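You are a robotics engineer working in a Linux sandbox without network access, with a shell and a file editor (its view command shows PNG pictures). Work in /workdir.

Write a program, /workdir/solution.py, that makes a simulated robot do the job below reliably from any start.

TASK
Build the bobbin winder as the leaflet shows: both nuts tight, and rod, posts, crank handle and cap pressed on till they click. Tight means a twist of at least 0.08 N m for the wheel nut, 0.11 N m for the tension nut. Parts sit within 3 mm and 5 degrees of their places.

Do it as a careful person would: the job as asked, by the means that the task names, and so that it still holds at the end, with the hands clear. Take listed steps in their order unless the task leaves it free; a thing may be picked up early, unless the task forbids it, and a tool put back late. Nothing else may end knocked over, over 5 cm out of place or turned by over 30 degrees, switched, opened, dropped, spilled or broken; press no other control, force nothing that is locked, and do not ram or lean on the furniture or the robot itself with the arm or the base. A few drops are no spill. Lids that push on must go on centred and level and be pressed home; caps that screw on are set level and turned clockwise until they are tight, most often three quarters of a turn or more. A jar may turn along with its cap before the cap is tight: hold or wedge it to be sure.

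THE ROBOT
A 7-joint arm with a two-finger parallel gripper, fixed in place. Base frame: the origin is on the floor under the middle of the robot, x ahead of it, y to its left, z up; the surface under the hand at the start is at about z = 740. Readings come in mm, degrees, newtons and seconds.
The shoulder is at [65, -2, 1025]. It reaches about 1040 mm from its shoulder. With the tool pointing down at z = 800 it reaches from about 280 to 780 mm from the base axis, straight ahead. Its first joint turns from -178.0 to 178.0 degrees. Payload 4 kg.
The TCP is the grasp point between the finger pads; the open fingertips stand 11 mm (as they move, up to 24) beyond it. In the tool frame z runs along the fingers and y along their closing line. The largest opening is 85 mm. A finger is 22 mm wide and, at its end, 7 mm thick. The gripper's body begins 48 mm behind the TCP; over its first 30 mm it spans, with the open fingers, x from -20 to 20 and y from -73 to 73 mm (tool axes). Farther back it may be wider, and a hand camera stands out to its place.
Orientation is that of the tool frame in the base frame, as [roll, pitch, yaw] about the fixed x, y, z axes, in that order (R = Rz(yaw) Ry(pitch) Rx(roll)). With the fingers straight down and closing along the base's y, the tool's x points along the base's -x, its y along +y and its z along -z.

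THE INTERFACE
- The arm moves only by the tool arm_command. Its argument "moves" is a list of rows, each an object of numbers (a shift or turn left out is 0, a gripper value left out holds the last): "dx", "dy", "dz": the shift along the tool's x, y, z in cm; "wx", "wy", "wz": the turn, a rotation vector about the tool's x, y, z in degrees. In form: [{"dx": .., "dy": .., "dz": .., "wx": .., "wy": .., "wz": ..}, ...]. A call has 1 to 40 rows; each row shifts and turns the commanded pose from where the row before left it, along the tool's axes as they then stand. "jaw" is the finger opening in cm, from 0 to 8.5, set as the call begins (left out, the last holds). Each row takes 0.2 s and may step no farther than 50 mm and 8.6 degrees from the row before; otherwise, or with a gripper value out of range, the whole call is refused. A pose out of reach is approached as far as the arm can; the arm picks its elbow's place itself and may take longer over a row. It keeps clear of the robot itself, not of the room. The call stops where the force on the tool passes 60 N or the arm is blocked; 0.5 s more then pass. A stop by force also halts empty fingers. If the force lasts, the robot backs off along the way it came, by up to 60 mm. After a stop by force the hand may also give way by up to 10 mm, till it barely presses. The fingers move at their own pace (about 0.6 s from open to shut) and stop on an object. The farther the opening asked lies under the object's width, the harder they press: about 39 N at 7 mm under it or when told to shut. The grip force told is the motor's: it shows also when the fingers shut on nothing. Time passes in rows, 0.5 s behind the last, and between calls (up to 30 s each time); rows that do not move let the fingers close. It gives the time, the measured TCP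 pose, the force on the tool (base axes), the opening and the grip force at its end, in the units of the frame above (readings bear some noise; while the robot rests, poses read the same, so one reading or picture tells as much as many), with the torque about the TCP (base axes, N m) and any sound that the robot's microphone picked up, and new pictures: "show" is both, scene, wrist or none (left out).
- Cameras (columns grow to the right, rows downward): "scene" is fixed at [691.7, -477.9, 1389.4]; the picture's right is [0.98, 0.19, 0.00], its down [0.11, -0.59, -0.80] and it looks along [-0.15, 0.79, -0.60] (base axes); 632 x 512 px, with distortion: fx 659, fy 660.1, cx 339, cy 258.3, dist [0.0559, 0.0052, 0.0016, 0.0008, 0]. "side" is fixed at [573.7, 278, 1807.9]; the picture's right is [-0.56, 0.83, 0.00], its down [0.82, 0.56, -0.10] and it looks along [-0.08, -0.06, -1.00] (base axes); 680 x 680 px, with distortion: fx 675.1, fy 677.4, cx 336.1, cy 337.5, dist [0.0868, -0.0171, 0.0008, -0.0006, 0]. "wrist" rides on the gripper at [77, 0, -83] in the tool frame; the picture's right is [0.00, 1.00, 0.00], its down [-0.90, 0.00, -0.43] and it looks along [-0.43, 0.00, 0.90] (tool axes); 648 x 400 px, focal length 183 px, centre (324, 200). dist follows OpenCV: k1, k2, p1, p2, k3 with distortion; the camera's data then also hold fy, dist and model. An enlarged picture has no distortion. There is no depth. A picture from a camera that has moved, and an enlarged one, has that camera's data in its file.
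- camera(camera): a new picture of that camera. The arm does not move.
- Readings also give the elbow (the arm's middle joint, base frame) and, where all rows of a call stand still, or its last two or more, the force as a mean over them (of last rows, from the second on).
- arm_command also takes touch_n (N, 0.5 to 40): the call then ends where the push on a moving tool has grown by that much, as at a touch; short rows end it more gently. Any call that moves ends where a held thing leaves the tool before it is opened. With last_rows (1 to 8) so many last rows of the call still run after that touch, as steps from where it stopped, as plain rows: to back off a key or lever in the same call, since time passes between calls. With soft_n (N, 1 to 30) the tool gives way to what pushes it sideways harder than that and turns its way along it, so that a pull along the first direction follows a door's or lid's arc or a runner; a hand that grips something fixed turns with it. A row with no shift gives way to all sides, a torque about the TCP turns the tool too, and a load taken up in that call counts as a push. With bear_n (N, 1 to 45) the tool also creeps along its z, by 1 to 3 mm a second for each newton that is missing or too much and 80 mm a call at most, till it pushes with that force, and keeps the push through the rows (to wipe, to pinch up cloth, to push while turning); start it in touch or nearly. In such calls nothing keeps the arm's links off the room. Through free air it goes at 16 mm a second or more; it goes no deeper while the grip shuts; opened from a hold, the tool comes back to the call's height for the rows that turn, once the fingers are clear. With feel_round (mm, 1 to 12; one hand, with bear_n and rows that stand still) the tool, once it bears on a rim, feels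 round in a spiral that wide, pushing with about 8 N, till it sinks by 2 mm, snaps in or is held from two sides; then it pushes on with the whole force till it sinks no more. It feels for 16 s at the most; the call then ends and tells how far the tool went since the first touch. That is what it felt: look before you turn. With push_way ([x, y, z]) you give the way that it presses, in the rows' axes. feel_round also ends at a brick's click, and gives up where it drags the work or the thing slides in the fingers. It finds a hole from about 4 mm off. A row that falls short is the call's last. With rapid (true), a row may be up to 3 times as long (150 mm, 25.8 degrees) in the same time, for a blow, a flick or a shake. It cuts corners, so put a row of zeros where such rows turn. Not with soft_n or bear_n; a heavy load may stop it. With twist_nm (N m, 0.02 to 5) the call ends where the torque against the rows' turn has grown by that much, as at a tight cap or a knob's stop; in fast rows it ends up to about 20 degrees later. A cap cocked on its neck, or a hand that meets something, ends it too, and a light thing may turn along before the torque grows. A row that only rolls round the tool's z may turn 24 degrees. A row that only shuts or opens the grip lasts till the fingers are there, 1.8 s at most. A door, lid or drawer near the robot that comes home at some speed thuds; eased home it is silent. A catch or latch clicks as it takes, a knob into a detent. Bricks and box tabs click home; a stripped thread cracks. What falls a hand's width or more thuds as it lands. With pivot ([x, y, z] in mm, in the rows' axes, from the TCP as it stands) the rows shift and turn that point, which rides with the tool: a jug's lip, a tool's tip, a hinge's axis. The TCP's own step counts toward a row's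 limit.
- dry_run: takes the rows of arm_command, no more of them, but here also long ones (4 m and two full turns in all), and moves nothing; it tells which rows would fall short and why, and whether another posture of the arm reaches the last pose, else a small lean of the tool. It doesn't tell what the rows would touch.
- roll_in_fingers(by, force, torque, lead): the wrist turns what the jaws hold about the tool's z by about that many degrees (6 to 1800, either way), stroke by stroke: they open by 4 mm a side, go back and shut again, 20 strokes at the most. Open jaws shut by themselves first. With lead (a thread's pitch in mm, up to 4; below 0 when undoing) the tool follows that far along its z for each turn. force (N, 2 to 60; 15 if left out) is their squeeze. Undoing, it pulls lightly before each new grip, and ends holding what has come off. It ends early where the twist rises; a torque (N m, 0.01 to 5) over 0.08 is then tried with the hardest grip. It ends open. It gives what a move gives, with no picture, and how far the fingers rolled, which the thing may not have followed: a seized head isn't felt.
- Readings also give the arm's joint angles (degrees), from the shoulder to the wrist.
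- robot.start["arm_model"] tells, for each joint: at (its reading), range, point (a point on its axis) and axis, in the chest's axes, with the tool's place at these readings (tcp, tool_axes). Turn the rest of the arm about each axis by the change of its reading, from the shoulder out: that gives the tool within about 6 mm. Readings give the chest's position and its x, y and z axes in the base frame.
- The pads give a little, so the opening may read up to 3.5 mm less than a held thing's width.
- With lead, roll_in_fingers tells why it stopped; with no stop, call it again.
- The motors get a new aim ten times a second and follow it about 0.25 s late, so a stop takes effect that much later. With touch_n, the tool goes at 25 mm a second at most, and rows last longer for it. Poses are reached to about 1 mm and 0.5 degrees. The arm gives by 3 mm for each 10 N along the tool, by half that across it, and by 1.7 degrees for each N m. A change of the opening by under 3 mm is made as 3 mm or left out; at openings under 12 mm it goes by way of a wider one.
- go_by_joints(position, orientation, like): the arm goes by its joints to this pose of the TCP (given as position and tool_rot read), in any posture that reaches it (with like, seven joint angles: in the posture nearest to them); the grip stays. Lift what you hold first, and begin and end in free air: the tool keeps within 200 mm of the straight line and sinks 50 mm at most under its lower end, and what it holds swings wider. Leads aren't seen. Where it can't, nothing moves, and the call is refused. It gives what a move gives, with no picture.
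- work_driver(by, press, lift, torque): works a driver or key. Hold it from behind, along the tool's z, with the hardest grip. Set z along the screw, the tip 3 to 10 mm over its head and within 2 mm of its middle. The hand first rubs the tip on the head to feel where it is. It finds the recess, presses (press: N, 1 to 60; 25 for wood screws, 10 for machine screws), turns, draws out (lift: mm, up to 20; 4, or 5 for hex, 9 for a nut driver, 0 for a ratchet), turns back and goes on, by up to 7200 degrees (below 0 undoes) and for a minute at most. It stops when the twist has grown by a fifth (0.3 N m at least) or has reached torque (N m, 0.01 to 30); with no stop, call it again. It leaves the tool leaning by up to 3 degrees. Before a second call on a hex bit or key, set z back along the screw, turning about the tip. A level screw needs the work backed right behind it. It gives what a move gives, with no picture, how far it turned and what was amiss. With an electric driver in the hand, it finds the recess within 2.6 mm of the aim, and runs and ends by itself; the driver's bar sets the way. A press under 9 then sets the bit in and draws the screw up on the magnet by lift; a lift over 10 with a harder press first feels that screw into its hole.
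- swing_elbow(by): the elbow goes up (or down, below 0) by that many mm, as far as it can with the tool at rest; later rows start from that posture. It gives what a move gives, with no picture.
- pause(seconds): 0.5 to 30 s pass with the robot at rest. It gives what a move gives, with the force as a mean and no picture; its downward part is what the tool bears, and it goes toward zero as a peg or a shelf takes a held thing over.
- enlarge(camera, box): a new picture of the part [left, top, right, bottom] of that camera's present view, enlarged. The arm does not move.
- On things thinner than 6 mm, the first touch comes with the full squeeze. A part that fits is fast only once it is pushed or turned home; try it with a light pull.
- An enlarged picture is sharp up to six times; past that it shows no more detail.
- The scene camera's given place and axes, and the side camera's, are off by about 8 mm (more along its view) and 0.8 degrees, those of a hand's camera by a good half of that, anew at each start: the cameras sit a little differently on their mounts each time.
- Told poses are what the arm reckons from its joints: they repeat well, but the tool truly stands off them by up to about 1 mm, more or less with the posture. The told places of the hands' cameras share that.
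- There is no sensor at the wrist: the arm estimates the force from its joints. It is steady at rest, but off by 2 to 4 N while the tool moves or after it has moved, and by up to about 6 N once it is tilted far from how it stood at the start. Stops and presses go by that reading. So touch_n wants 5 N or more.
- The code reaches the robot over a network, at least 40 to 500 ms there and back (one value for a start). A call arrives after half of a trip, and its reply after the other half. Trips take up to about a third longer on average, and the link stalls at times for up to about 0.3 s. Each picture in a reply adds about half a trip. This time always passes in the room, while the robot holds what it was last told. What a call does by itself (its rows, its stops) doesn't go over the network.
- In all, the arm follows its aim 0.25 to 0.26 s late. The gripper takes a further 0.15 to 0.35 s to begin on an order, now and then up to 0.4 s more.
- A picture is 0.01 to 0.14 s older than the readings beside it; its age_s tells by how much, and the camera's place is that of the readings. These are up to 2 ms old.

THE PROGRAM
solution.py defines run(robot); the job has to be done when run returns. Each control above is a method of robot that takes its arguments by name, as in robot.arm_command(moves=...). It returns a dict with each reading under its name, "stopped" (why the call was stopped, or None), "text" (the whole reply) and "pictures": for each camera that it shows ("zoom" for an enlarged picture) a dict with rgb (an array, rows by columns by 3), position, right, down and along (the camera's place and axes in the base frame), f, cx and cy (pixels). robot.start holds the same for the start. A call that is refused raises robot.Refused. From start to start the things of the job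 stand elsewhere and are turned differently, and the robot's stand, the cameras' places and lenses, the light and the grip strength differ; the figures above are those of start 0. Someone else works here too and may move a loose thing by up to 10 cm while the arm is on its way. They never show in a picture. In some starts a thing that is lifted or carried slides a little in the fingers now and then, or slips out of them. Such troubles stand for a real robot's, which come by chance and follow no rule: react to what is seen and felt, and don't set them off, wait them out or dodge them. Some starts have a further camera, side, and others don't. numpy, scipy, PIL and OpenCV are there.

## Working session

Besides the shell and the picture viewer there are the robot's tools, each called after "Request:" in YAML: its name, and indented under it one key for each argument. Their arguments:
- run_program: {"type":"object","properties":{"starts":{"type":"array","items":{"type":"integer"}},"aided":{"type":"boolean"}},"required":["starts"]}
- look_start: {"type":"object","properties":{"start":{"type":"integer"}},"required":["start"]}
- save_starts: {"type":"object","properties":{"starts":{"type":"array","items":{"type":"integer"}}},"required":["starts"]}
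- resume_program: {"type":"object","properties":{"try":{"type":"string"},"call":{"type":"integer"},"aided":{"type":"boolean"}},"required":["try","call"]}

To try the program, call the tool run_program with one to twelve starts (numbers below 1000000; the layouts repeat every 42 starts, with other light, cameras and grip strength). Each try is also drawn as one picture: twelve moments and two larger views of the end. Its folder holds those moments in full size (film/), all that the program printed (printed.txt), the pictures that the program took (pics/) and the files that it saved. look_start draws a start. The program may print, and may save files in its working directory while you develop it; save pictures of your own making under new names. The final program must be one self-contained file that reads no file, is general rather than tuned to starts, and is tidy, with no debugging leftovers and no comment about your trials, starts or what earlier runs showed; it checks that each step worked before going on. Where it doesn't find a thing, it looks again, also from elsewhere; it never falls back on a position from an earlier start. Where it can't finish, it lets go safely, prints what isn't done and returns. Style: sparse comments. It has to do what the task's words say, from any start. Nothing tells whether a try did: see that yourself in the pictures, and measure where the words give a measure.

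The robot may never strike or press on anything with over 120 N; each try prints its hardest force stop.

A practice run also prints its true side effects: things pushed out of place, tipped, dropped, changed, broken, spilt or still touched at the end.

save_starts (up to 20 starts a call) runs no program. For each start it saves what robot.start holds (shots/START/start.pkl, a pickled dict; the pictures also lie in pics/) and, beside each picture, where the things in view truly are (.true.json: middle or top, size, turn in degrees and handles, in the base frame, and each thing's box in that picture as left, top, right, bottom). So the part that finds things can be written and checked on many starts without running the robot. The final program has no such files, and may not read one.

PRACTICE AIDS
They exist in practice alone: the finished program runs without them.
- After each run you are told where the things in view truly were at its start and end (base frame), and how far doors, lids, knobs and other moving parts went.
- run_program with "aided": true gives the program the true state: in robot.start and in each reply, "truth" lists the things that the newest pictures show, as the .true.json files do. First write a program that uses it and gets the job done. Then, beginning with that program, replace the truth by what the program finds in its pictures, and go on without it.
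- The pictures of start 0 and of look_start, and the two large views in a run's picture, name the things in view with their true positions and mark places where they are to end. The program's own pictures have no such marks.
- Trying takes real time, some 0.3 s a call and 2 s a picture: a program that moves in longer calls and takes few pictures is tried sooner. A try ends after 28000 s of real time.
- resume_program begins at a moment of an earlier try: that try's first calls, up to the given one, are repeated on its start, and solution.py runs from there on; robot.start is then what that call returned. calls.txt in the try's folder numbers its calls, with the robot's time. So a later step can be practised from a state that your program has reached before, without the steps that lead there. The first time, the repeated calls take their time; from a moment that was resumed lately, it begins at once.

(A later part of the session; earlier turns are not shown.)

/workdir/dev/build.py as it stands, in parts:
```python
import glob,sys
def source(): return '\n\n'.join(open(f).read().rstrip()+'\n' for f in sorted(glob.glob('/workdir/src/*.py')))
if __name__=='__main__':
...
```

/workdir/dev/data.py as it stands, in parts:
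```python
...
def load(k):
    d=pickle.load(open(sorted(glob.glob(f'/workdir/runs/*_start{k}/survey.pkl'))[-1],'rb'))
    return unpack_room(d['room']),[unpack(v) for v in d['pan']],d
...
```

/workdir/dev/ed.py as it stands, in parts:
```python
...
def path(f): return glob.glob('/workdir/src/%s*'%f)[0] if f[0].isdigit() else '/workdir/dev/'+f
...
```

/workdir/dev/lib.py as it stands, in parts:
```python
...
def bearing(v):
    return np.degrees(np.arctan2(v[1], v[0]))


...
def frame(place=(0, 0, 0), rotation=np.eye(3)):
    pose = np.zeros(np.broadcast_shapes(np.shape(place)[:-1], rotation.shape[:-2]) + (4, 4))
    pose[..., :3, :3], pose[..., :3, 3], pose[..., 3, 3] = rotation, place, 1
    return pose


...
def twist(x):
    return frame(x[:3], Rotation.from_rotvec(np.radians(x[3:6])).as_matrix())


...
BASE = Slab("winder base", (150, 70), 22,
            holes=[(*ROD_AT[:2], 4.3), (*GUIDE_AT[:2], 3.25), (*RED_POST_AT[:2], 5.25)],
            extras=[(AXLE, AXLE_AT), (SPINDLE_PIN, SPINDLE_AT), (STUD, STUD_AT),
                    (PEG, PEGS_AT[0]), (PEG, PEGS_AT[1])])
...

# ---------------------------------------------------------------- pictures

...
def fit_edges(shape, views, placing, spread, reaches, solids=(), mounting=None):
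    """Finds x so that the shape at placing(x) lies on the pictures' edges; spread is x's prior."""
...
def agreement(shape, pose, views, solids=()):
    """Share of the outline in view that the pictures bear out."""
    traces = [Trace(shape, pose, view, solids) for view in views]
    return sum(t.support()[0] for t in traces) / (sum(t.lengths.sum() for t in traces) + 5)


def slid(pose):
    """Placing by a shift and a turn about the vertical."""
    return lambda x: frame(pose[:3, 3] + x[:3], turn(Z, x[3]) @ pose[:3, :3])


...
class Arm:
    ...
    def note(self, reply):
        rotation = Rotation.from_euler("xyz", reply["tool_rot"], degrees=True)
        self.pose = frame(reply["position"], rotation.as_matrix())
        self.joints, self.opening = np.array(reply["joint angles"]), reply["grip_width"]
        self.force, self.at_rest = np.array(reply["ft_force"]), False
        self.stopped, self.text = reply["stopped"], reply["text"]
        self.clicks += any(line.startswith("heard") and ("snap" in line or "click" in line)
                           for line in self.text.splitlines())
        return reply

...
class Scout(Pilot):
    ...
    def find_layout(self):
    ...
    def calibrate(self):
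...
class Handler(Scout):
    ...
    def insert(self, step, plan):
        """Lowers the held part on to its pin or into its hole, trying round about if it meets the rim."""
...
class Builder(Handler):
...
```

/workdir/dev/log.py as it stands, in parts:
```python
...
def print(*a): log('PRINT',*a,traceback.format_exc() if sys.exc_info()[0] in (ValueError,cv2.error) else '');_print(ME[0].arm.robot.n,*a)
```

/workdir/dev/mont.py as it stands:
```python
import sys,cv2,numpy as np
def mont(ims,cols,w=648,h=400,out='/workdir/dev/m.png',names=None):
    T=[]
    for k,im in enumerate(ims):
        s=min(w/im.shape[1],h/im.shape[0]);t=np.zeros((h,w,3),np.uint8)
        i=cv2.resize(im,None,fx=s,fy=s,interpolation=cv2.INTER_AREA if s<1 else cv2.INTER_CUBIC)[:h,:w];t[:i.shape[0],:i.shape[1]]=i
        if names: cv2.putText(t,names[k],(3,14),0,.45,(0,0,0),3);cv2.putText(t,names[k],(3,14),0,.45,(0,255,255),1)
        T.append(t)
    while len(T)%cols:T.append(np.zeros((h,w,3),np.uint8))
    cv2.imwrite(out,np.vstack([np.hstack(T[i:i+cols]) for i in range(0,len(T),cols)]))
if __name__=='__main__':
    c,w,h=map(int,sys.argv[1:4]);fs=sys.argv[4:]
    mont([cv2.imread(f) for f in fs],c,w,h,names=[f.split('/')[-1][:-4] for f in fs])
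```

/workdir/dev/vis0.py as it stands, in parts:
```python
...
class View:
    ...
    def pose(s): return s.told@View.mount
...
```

View /workdir/dev/m.png

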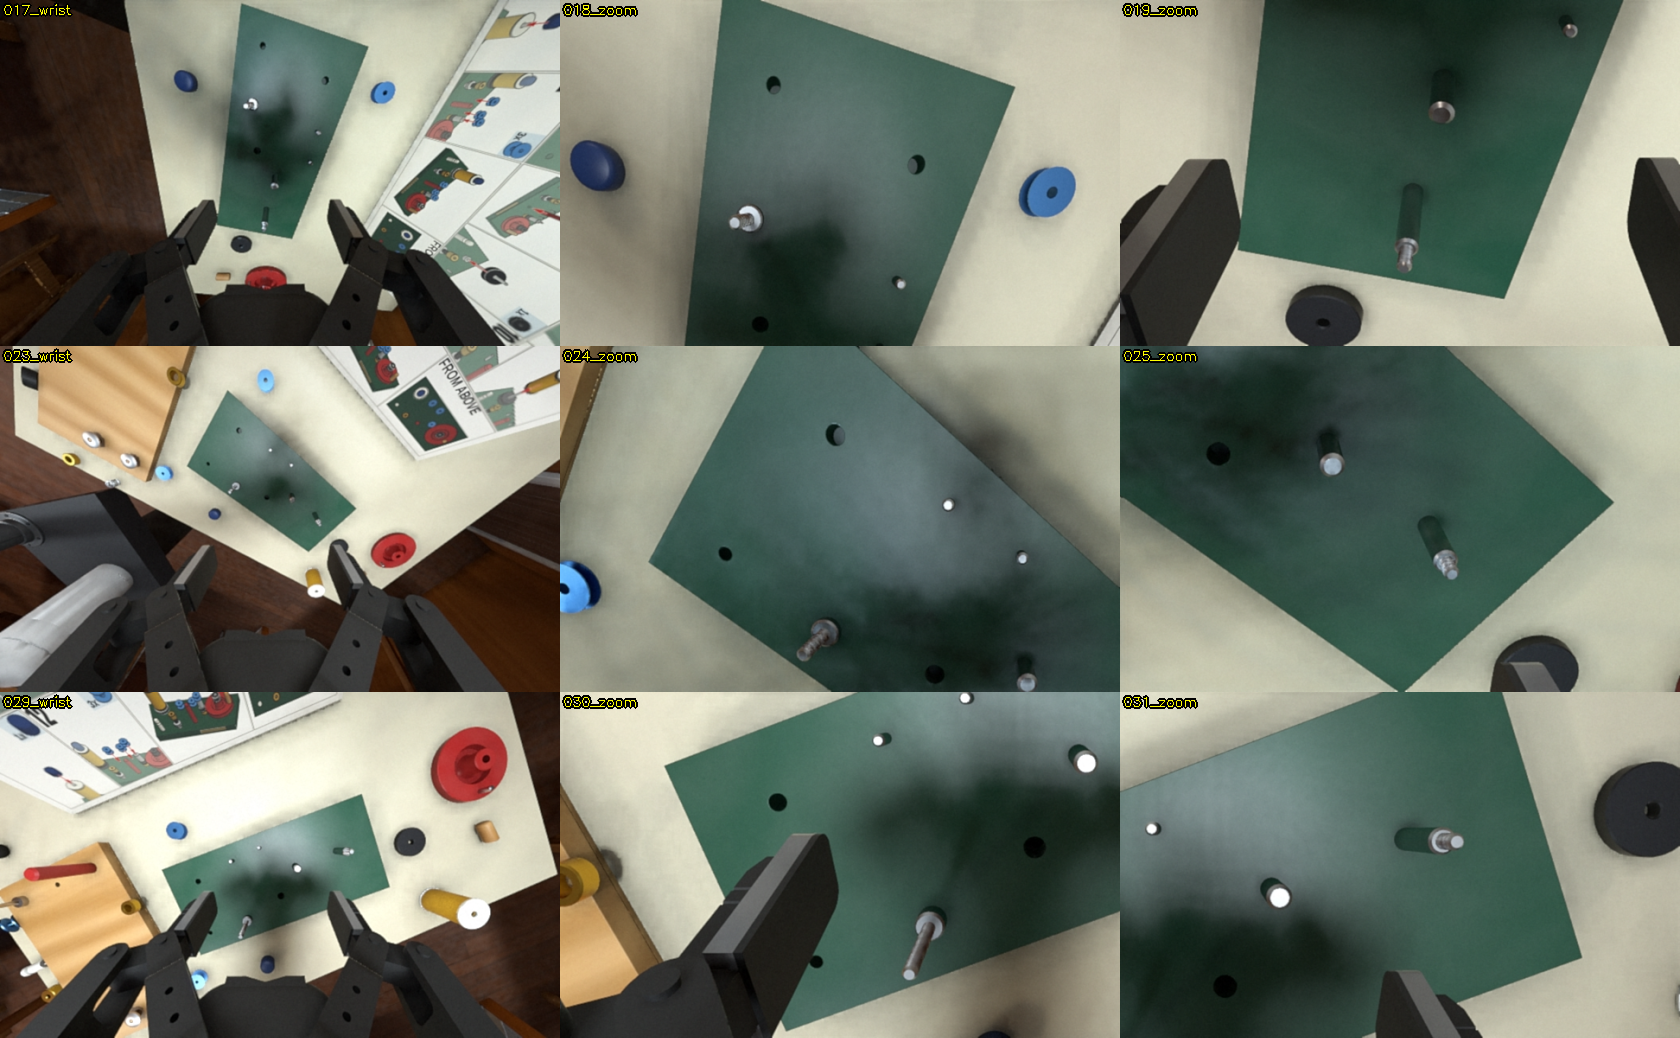

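```bash
cd /workdir && cat > dev/t27.py <<'E'
# replays find_layout + calibrate on the recorded pictures of runs
import sys,glob,json,cv2,numpy as np
sys.path.insert(0,'/workdir');np.set_printoptions(precision=2,suppress=True,linewidth=200)
src=''.join(open(f).read()+'\n\n' for f in sorted(glob.glob('/workdir/src/*.py')));exec(src)
def shots(run):
    P=sorted(glob.glob('/workdir/runs/%s/pics/*.png'%run),key=lambda p:int(p.split('/')[-1].split('_')[0]))
    return P
def shot(p):
    d=json.load(open(p[:-3]+'json'));d['rgb']=cv2.imread(p)[:,:,::-1].copy();return d
class Replay:
    class Refused(Exception): pass
    def __init__(s,run):
        P=shots(run);s.P=[p for p in P if '/000_' not in p]
        s.start=s.r();s.start['pictures']={k:shot('/workdir/runs/%s/pics/000_%s.png'%(run,k)) for k in('scene','wrist')}
    def r(s,**k): return {'tool_rot':[180,0,180],'position':[400,0,1000],'joint angles':[0]*7,'grip_width':85.2,'ft_force':[0,0,0],'stopped':None,'text':''}
    arm_command=pause=go_by_joints=r
    def camera(s,**k): d=shot(s.P.pop(0));return {'pictures':{'wrist':d,'zoom':d}}
    enlarge=camera
    def seek(s,run,n): s.P=[p for p in shots(run) if int(p.split('/')[-1].split('_')[0])>=n]
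def calibrated(run,verbose=False):
    s=Builder(Replay(run));s.travel=lambda *a,**k:None
    fm=s.fit_mount;s.fits=[]
    def f(v,*a):
        r=fm(v,*a);s.fits.append((v,r))
        if verbose: print('  fit',round(r,2),s.arm.mount[:3,3],Rotation.from_matrix(s.arm.mount[:3,:3]).as_rotvec(degrees=True),s.room.base.place,round(bearing(s.room.base.pose[:3,0]),2))
        return r
    s.fit_mount=f;s.find_layout();s.calibrate();return s
if __name__=='__main__':
    for run in sys.argv[1:]:
        try: s=calibrated(run,len(sys.argv)<4)
        except Exception as e: print(run,repr(e));continue
        print(run,np.array([r for v,r in s.fits]),s.arm.mount[:3,3],Rotation.from_matrix(s.arm.mount[:3,:3]).as_rotvec(degrees=True),s.room.base.place,round(bearing(s.room.base.pose[:3,0]),1),s.arm.focal)
E
cd dev; export OMP_NUM_THREADS=1; python3 t27.py 052_start72 052_start73; python3 t27.py $(cd ../runs; ls -d 046* 047* 052* 044*)
```

```text
  fit 0.33 [ 3.64  0.89 -4.81] [-0.17  0.58 -0.17] [533.39 166.54 762.  ] -49.84
  fit 0.47 [ 6.39  1.03 -2.94] [-0.15  0.15  0.38] [534.09 165.18 762.49] -50.33
  fit 0.57 [ 5.99  1.69 -2.95] [-0.01  0.21  0.53] [534.13 165.22 763.07] -50.45
  fit 0.57 [ 5.96  1.72 -2.94] [-0.01  0.22  0.56] [534.14 165.23 763.04] -50.48
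052_start72 [0.33 0.47 0.57 0.57] [ 5.96  1.72 -2.94] [-0.01  0.22  0.56] [534.14 165.23 763.04] -50.5 183.3
  fit 0.4 [ 3.42 -1.76 -3.87] [-0.03 -0.15  0.27] [651.57 306.06 762.  ] 0.19
  fit 0.49 [ 5.87 -3.52 -0.1 ] [-0.12 -0.38  0.25] [649.95 305.01 760.88] 0.16
  fit 0.61 [ 6.02 -3.03 -0.15] [-0.04 -0.41  0.23] [649.83 304.89 761.55] 0.18
  fit 0.61 [ 6.03 -2.95 -0.17] [-0.03 -0.41  0.22] [649.82 304.89 761.55] 0.19
052_start73 [0.4  0.49 0.61 0.61] [ 6.03 -2.95 -0.17] [-0.03 -0.41  0.22] [649.82 304.89 761.55] 0.2 183.3
044_start19 [0.35 0.52 0.62 0.62] [ 1.85 -5.06 -0.63] [ 0.33  0.08 -0.12] [446.1  308.19 761.54] -42.6 183.3
044_start46 [0.32 0.5  0.6  0.6 ] [ 1.18 -3.17  2.7 ] [-0.23 -0.03  0.41] [552.89 254.74 761.01] -47.2 183.3
044_start49 [0.36 0.48 0.59 0.59] [ 0.08  0.14 -1.52] [-0.43  0.39 -0.03] [463.81 250.76 761.74] -45.0 183.3
044_start52 [0.34 0.5  0.59 0.59] [ 0.67  2.38 -2.74] [ 0.15 -0.31  0.04] [499.05 215.81 761.63] -45.1 183.3
044_start53 [0.38 0.5  0.61 0.61] [ 1.11 -1.76  9.96] [ 0.29 -0.12 -0.01] [482.93 226.49 761.3 ] 74.9 183.3
044_start58 [0.37 0.5  0.63 0.63] [ 5.08  2.44 -7.72] [-0.31 -0.46  0.11] [557.33 234.95 761.76] 152.8 183.3
046_start20 [0.35 0.48 0.58 0.58] [-1.59 -0.82 -0.13] [-0.27 -0.08 -0.12] [ 459.08 -207.18  761.46] -90.1 183.3
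046_start21 [0.36 0.49 0.6  0.6 ] [-4.56 -2.86  3.74] [-0.11  0.04 -0.24] [441.26 291.45 761.94] -43.1 183.3
046_start22 [0.33 0.49 0.62 0.62] [-2.61 -1.35  3.3 ] [ 0.49  0.06 -0.08] [412.02 290.61 762.57] -46.5 183.3
046_start23 [0.43 0.52 0.61 0.61] [ 4.48 -1.75  8.5 ] [ 0.13  0.21 -0.1 ] [ 490.67 -184.27  761.59] 74.8 183.3
046_start24 [0.4  0.51 0.63 0.63] [ 0.78  5.32 10.53] [ 0.41 -0.21  0.06] [ 468.99 -268.9   761.42] 1.5 183.3
046_start25 [0.33 0.5  0.61 0.61] [ 2.47 -0.33 -5.07] [0.19 0.02 0.13] [471.21 135.41 761.55] 140.7 183.3
047_start26 [0.36 0.51 0.62 0.62] [ 5.1  -3.46  2.55] [ 0.24  0.05 -0.38] [ 503.12 -204.56  761.72] -90.3 183.3
047_start27 [0.34 0.52 0.6  0.6 ] [-3.77 -4.08  4.97] [-0.02 -0.39  0.61] [418.3  331.05 761.4 ] 43.3 183.3
047_start28 [0.3  0.48 0.59 0.59] [-1.26  1.98 -5.36] [-0.33  0.24 -0.51] [463.23 193.96 761.63] -88.5 183.3
047_start29 [0.39 0.49 0.6  0.6 ] [3.35 4.97 0.83] [ 0.38 -0.25 -0.37] [ 402.3  -155.23  761.92] -89.8 183.3
047_start30 [0.31 0.48 0.59 0.59] [2.44 0.47 0.26] [-0.06 -0.05 -0.07] [533.39 163.8  760.63] -49.7 183.3
047_start31 [0.4  0.5  0.62 0.62] [-4.09  4.83 -1.84] [-0.32 -0.32  0.06] [650.52 305.33 762.06] -0.2 183.3
052_start54 [0.36 0.49 0.6  0.6 ] [-1.39  2.09  7.87] [-0.1  -0.15 -0.23] [ 411.88 -207.19  761.32] -89.2 183.3
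052_start60 [0.37 0.51 0.62 0.62] [ 1.09 -3.94 -1.65] [-0.05  0.19 -0.01] [367.85 -33.38 761.91] 1.7 183.3
052_start62 [0.36 0.48 0.58 0.58] [3.2  1.03 5.26] [ 0.5   0.19 -0.37] [ 459.12 -207.49  762.39] -89.9 183.3
052_start67 [0.35 0.51 0.61 0.61] [1.05 0.26 1.52] [-0.31 -0.11  0.23] [472.08 136.55 761.87] 140.7 183.3
052_start72 [0.33 0.47 0.57 0.57] [ 5.96  1.72 -2.94] [-0.01  0.22  0.56] [534.14 165.23 763.04] -50.5 183.3
052_start73 [0.4  0.49 0.61 0.61] [ 6.03 -2.95 -0.17] [-0.03 -0.41  0.22] [649.82 304.89 761.55] 0.2 183.3
```

```bash
cd /workdir && cat > dev/t28.py <<'E'
from t27 import *
for run in sys.argv[1:]:
    s=calibrated(run);close=s.fits[-1][0];B=s.room.base.pose
    print(run)
    for k in range(6):
        v=close[2*k:2*k+2]
        x=fit_edges(BASE,v,slid(B),[3,3,3,1],[4,3,2,2])
        y=fit_edges(BASE,v,lambda x:frame(B[:3,3])@twist(x)@frame(rotation=B[:3,:3]),[3,3,3,1,1,1],[4,3,2,2])
        print('  ',k,x,round(agreement(BASE,B,v),2),round(agreement(BASE,slid(B)(x),v),2),y)
E
cd dev; export OMP_NUM_THREADS=1; python3 t28.py 052_start72 052_start73 047_start30 052_start67; sed -n 1,200p ../src/62_finder.py | sed -n 1,110p
```

```text
052_start72
   0 [-0.22 -0.14 -0.44 -0.02] 0.56 0.59 [-0.19 -0.24 -0.5   0.34 -0.09  0.02]
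   1 [-0.1   0.12 -0.49  0.09] 0.57 0.58 [-0.07  0.11 -0.26  0.29 -0.33  0.07]
   2 [ 0.05 -0.13  0.28 -0.07] 0.62 0.63 [ 0.07 -0.18  0.26  0.26 -0.18 -0.05]
   3 [ 0.21 -0.14  0.19 -0.02] 0.49 0.5 [ 0.19 -0.08  0.38  0.01 -0.31  0.07]
   4 [ 0.23 -0.28  0.19 -0.03] 0.59 0.6 [ 0.22 -0.33  0.19  0.12 -0.1  -0.01]
   5 [-0.12  0.25  0.32 -0.08] 0.59 0.62 [-0.05  0.35 -0.15  0.26  0.06 -0.01]
052_start73
   0 [ 0.44  0.18  0.39 -0.04] 0.54 0.59 [ 0.53  0.18  0.39  0.    0.12 -0.07]
   1 [ 0.04 -0.09  0.05  0.01] 0.61 0.61 [ 0.1  -0.11  0.02  0.03  0.1  -0.03]
   2 [-0.06  0.05  0.03  0.  ] 0.64 0.64 [-0.1   0.04  0.02  0.   -0.05  0.01]
   3 [-0.07  0.06 -0.   -0.01] 0.61 0.61 [-0.08  0.07 -0.01 -0.05 -0.01 -0.  ]
   4 [-0.06 -0.05  0.08 -0.05] 0.65 0.65 [-0.1  -0.07  0.1  -0.09 -0.12 -0.06]
   5 [-0.05 -0.18 -0.22  0.01] 0.61 0.62 [-0.07 -0.19 -0.1  -0.24 -0.07 -0.03]
047_start30
   0 [-0.03  0.21 -0.22  0.03] 0.56 0.56 [-0.03  0.26 -0.23 -0.12  0.08  0.02]
   1 [ 0.09 -0.15 -0.09 -0.02] 0.58 0.58 [ 0.09 -0.14 -0.14 -0.08  0.09 -0.03]
   2 [-0.06  0.05  0.14  0.06] 0.6 0.6 [-0.06  0.04  0.04 -0.11  0.12  0.05]
   3 [-0.11  0.06  0.12  0.01] 0.54 0.54 [-0.08  0.03 -0.01 -0.11  0.12 -0.03]
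   4 [ 0.11 -0.1   0.03 -0.01] 0.6 0.6 [ 0.09 -0.06  0.05 -0.08  0.04 -0.01]
   5 [ 0.1  -0.01 -0.13  0.  ] 0.63 0.63 [ 0.07 -0.01 -0.01 -0.15  0.08 -0.01]
052_start67
   0 [-0.22  0.07  0.21 -0.04] 0.61 0.62 [-0.25  0.08  0.19  0.08 -0.1  -0.04]
   1 [0.16 0.03 0.03 0.01] 0.6 0.61 [ 0.17  0.04  0.07  0.12 -0.09  0.01]
   2 [-0.02  0.03 -0.07  0.02] 0.58 0.58 [ 0.07 -0.01  0.02  0.21 -0.04 -0.  ]
   3 [-0.06  0.04 -0.23 -0.03] 0.61 0.61 [-0.06  0.06 -0.18  0.06 -0.07 -0.02]
   4 [-0.32  0.07  0.04  0.01] 0.63 0.64 [-0.33  0.05  0.03  0.09 -0.07 -0.  ]
   5 [ 0.11 -0.03  0.12  0.04] 0.62 0.62 [ 0.1  -0.03  0.08  0.04 -0.08  0.03]
# ---------------------------------------------------------------- finding the parts

CELL = 2.0
LIKELY, SURE = 0.26, 0.33  # agreements from which a part counts as seen
TINTS = {"bare": (0, 0), "grey": (-0.03, 0.13), "yellow": (0.2, -0.5), "red": (0.75, -0.35),
         "blue": (-0.35, 0.6), "green": (-0.42, 0.17)}  # redness and blueness beside the table's


def colours(rgb):
    """Redness, blueness and lightness, as logarithms."""
    return np.log(rgb + np.float32(10)) @ np.float32([[1, -0.5, 0.3], [-1, -0.5, 0.4], [0, 1, 0.3]])


def oddness(room, views, ground):
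    """How unlike the bare surface each ground point looks from most sides; over 1 is telling."""
    levels, layers = ground[..., 2], []
    for view in views:
        seen = view.shows(ground.reshape(-1, 3) + 0.3 * Z, room.screens()).reshape(levels.shape)
        colour = colours(sample(view.rgb, view.project(ground))) / np.float32([0.05, 0.05, 0.4])
        odd = np.full(levels.shape, np.nan, np.float32)
        for level in np.unique(levels):
            here = ndimage.binary_erosion(seen & (levels == level))
            if here.sum() < 500:
                continue
            plain = np.median(colour[here], axis=0)
            for tolerance in (6, 3, 1.5):
                weight = here / (1 + (norm(colour - plain, axis=2) / tolerance) ** 4)
                sums = np.dstack([colour * weight[..., None], weight])
                sums = cv2.blur(cv2.blur(sums, (31, 31)), (31, 31))
                plain = (sums[..., :3] + 0.02 * plain) / (sums[..., 3:] + 0.02)
            miss = norm(colour - plain, axis=2)[here]
            odd[here] = miss / (0.9 + 1.8 * np.median(miss))
        layers.append(odd)
    layers = np.sort(layers, axis=0)
    middle = np.maximum(np.isfinite(layers).sum(0) - 1, 0) // 2
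    return np.nan_to_num(np.take_along_axis(layers, middle[None], 0)[0])


def blobs(room, views):
    """Groups of ground points where something may lie."""
    ground = room.ground(CELL)
    odd = oddness(room, views, ground) > 1
    odd = ndimage.binary_opening(ndimage.binary_closing(odd, iterations=2) | odd, np.ones((3, 3)))
    odd, groups = ndimage.binary_dilation(odd), []
    for level in np.unique(ground[..., 2]):
        labels, count = ndimage.label(odd & (ground[..., 2] == level))
        groups += [ground[labels == k + 1] for k in range(count)]
    return groups


def colours_at(views, points):
    return np.vstack([colours(sample(view.rgb, view.project(points)[None])[0])[view.shows(points)]
                      for view in views])


def tint_share(shape, found):
    """Share of these colours, told beside the table's, that suit the shape."""
    nearest = norm(found[:, None, :2] - list(TINTS.values()), axis=2).argmin(1)
    suits = [name in shape.tint or 0.3 * (name == "bare" and shape.tint is STEEL) for name in TINTS]
    return np.array(suits)[nearest].sum() / (len(found) + 1)


def mouth_evidence(shape, pose, views):
    """Above 0 where the open end looks dark in its middle and the shut end does not."""
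    total = 0.0
    for (z, sign), view in itertools.product(((0, 1), (shape.height, -1)), views):
        rings = [carry(pose, circle(r, z, 12)[0]) for r in (1.5, 4.6)]
        facing = -sign * pose[:3, 2] @ unit(view.eye - rings[0][0])
        if facing > 0.25 and view.shows(np.vstack(rings)).all():
            inner, outer = (np.median(colours_at([view], ring)[:, 2]) for ring in rings)
            total += sign * facing * np.clip((outer - inner) / 0.22 - 1, -1, 2)
    return total


class Guess(Thing):
    """A thing with the evidence for it."""

    def __init__(self, shape, pose, views, white=None):
        super().__init__(shape, pose)
        traces = [Trace(shape, pose, view) for view in views]
        play = grid([0, -1, 1], [0, -1, 1])[:, None]
        support = sum((t.support(0.002 * t.view.focal * play) * (1 - 0.08 * norm(play[:, 0], axis=1))).max()
                      for t in traces)
        length = sum(t.lengths.sum() for t in traces) * (0.7 if shape is SPRING else 1)
        if white is not None:
            found = colours_at(views, carry(pose, shape.skin(4) * [0.8, 0.8, 1])) - white
            support *= np.interp(tint_share(shape, found), [0.1, 0.45], [0.4, 1])
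        self.agreement, self.score = support / (length + 20), (support - CHANCE * length) / len(views)
        if shape in (HANDLE, CAP):
            self.score += 15 * mouth_evidence(shape, pose, views) / len(views)

    def unless_beaten(self, other):
        return other if other and other.agreement > max(SURE, 1.25 * self.agreement) else self


def likeliest(guesses):
    return max(filter(None, guesses), key=lambda guess: guess.score, default=None)


def refined(shape, pose, views, white=None, leeway=0.3):
    if shape is WHEEL:
        pose = max(pose @ frame(rotation=turn(Z, span(180, 1.5))),
                   key=lambda p: sum(Trace(CRANK_PIN, p @ frame(CRANK), v).support()[0] for v in views))
    return Guess(shape, fitted(shape, pose, views, [2, 2, leeway, 5]), views, white)


def guess(shape, spots, coarse, fine, white):
    """The likeliest pose of a part that rests on one of these spots."""
    centre = spots.mean(0)
    yaws = np.arange(0, 180, min(15, 200 / shape.reach))
```

```bash
cd /workdir && cat > dev/pp.py <<'E'
# pp.py RUN_startN cols w h a-b c d ... : montage of pictures by call number
import sys,glob,subprocess
P={int(p.split('/')[-1].split('_')[0]):p for p in glob.glob('/workdir/runs/%s/pics/*.png'%sys.argv[1])}
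F=[]
for a in sys.argv[5:]:
    a=[int(x) for x in a.split('-')];F+=[P[k] for k in sorted(P) if a[0]<=k<=a[-1]]
subprocess.run(['python3','/workdir/dev/mont.py',*sys.argv[2:5],*F]);print(len(F))
E
ls runs/052_start73/pics/*.png | xargs -n1 basename | sort -n | awk -F_ '$1>1100 && $1<1800' | sed 's/_zoom.png/z/;s/_wrist.png/W/' | tr '\n' ' '
```

```text
1107z 1110z 1115z 1118z 1125z 1130W 1131z 1141z 1144z 1149z 1152z 1159z 1165W 1166z 1177z 1180z 1185z 1188z 1194z 1198W 1199z 1209W 1210z 1211z 1212z 1213z 1214z 1215z 1216z 1219W 1220z 1221z 1222z 1223z 1224z 1225z 1226z 1227z 1228z 1229z 1230z 1233W 1234z 1235z 1236z 1237z 1238z 1239z 1240z 1241z 1242z 1243z 1247W 1248z 1249z 1250z 1251z 1252z 1253z 1254z 1255z 1256z 1257z 1258z 1261W 1262z 1263z 1264z 1265z 1266z 1267z 1268z 1269z 1270z 1271z 1272z 1278W 1279z 1280z 1281z 1282z 1283z 1284z 1285z 1286z 1287z 1288z 1291W 1292z 1293z 1294z 1295z 1296z 1297z 1298z 1299z 1300z 1301z 1302z 1303z 1304z 1305z 1308W 1309z 1310z 1311z 1312z 1313z 1314z 1315z 1316z 1317z 1318z 1319z 1320z 1321z 1324W 1325z 1326z 1327z 1328z 1329z 1330z 1331z 1332z 1333z 1334z 1335z 1336z 1339W 1340z 1341z 1342z 1343z 1344z 1345z 1346z 1347z 1348z 1351z 1354z 1359z 1363z 1369z 1372z 1378z 1383W 1393W 1394z 1395z 1396z 1397z 1398z 1399z 1400z 1401z 1402z 1405W 1406z 1407z 1408z 1409z 1410z 1411z 1412z 1413z 1414z 1417W 1418z 1419z 1420z 1421z 1422z 1423z 1424z 1425z 1426z 1427z 1430W 1431z 1432z 1433z 1434z 1435z 1436z 1437z 1438z 1439z 1442W 1443z 1444z 1445z 1446z 1447z 1448z 1449z 1450z 1451z 1452z 1453z 1454z 1455z 1458W 1459z 1460z 1461z 1462z 1463z 1464z 1465z 1466z 1469W 1470z 1471z 1472z 1473z 1474z 1475z 1476z 1477z 1478z 1479z 1483z 1486z 1491z 1497W 1507W 1508z 1509z 1510z 1511z 1512z 1513z 1514z 1517W 1518z 1519z 1520z 1521z 1522z 1523z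 1524z 1525z 1526z 1527z 1528z 1531W 1532z 1533z 1534z 1535z 1536z 1537z 1538z 1539z 1540z 1543W 1544z 1545z 1546z 1547z 1548z 1549z 1550z 1551z 1552z 1553z 1554z 1557W 1558z 1559z 1560z 1561z 1562z 1563z 1564z 1565z 1566z 1567z 1568z 1571W 1572z 1573z 1574z 1575z 1576z 1577z 1578z 1579z 1580z 1581z 1582z 1583z 1584z 1587W 1588z 1589z 1590z 1591z 1592z 1593z 1594z 1595z 1596z 1597z 1598z 1599z 1600z 1603W 1604z 1605z 1606z 1607z 1608z 1609z 1610z 1611z 1612z 1613z 1614z 1620W 1621z 1622z 1623z 1624z 1625z 1626z 1627z 1628z 1629z 1632z 1635z 1643z 1648W 1656W 1657z 1658z 1659z 1660z 1661z 1662z 1663z 1664z 1665z 1666z 1669W 1670z 1671z 1672z 1673z 1674z 1675z 1676z 1677z 1680W 1681z 1682z 1683z 1684z 1685z 1686z 1687z 1688z 1689z 1690z 1693W 1694z 1695z 1696z 1697z 1698z 1699z 1700z 1701z 1702z 1705W 1706z 1707z 1708z 1709z 1710z 1711z 1712z 1713z 1714z 1715z 1716z 1717z 1718z 1721W 1722z 1723z 1724z 1725z 1726z 1727z 1728z 1729z 1730z 1731z 1732z 1733z 1736W 1737z 1738z 1739z 1740z 1741z 1742z 1743z 1744z 1745z 1751W 1752z 1753z 1754z 1755z 1756z 1757z 1758z 1759z 1760z 1761z 1762z 1766z 1769z 1772z 1780z 1785z 1788z 1791z 1794z 1799z 
```

```bash
cd /workdir && python3 dev/pp.py 052_start73 4 420 260 1185 1194 1198 1199 1351 1359 1363 1372 1378 1383 1491 1497 1635 1643 1648 1766 1769 1772 1780 1785 1788 1794 1799
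```

```text
23
```

View /workdir/dev/m.png

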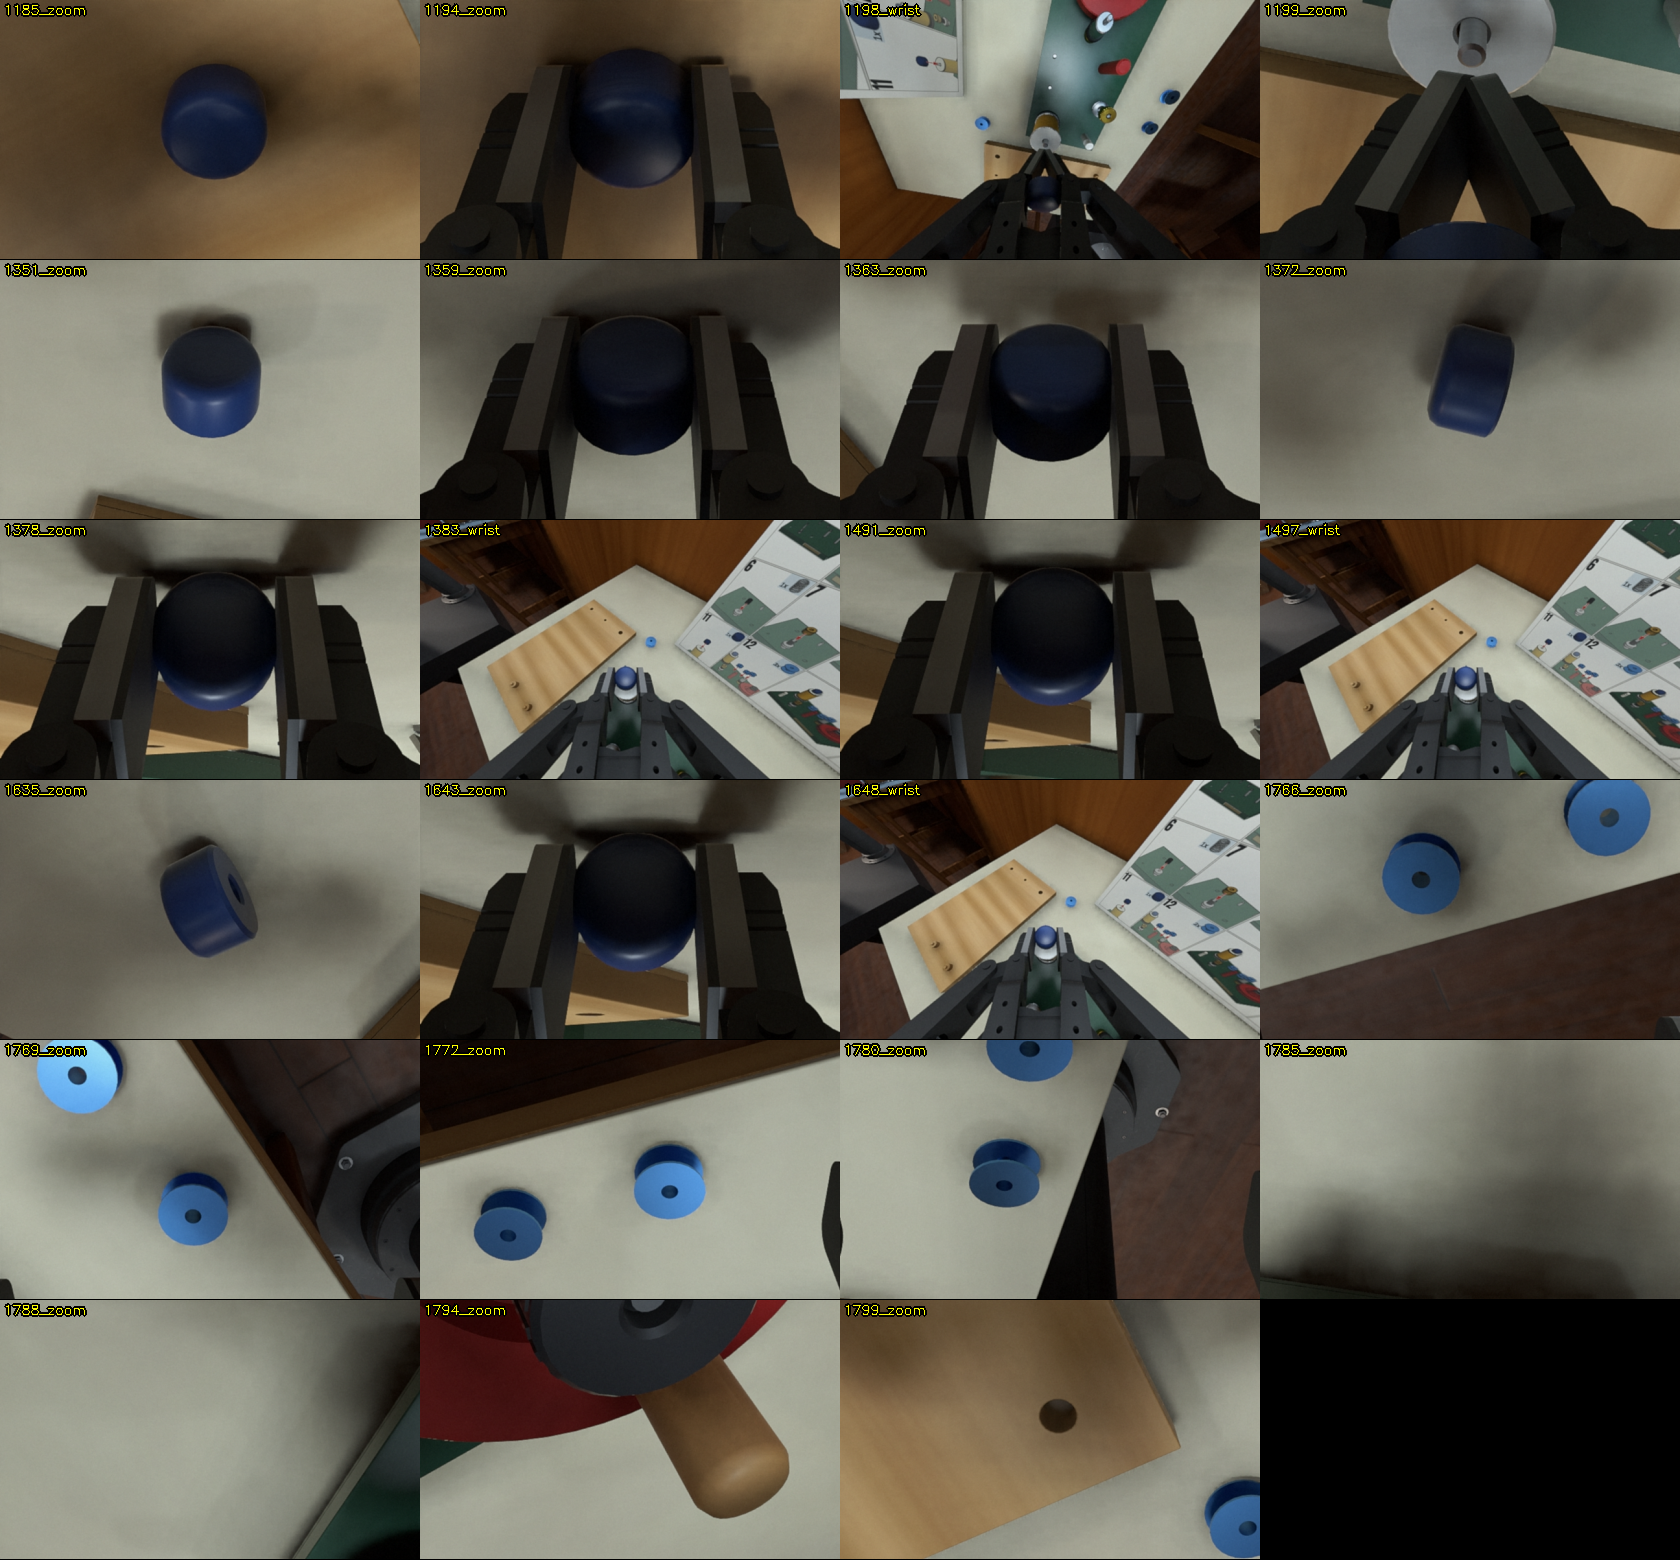

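```bash
cd /workdir && ls runs/052_start73/film; ls runs/052_start72/pics/*.png | xargs -n1 basename | sort -n | awk -F_ '$1>515 && $1<790' | sed 's/_zoom.png/z/;s/_wrist.png/W/' | tr '\n' ' '; python3 dev/pp.py 052_start72 4 420 260 523 526 565 573 577 583 591 596 597 603 610 687 715 728 731 784
```

```text
00_0s.png
01_58s.png
02_177s.png
03_309s.png
04_475s.png
05_751s.png
06_1148s.png
07_1469s.png
08_1814s.png
09_2234s.png
10_3051s.png
11_3501s.png
516z 528z 531z 535W 536z 537z 540W 541z 542z 545W 546z 547z 551W 552z 553z 556W 557z 558z 561W 562z 563z 573z 576z 580W 581z 582z 589W 590z 591z 594W 595z 596z 599W 600z 601z 604W 605z 606z 609W 610z 611z 615z 618z 623z 628z 634z 637z 642z 647W 648z 655z 662z 670z 677z 684z 691z 698z 705z 713z 720z 727z 734z 741z 748z 755z 763z 770z 784z 787z 5
```

View /workdir/dev/m.png

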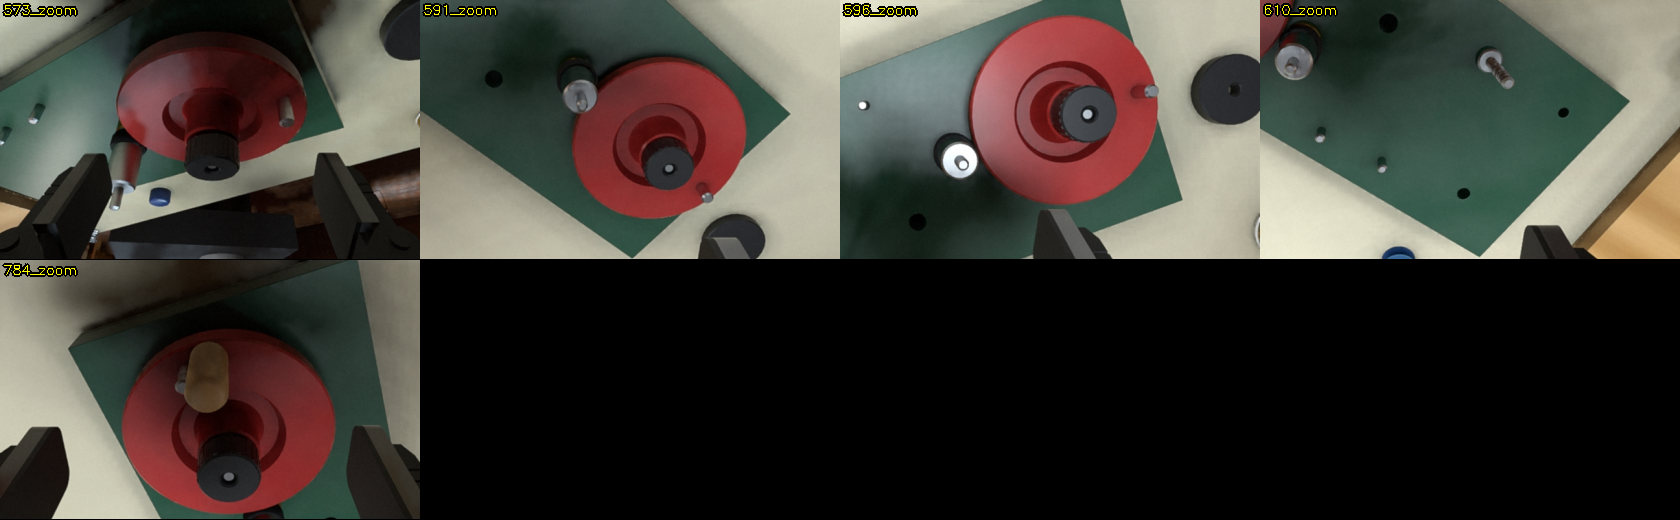

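```bash
cd /workdir && python3 dev/pp.py 052_start72 4 420 260 623 628 634 637 642 647 648 655 662 684 713 741 755 763 770 787
```

```text
16
```

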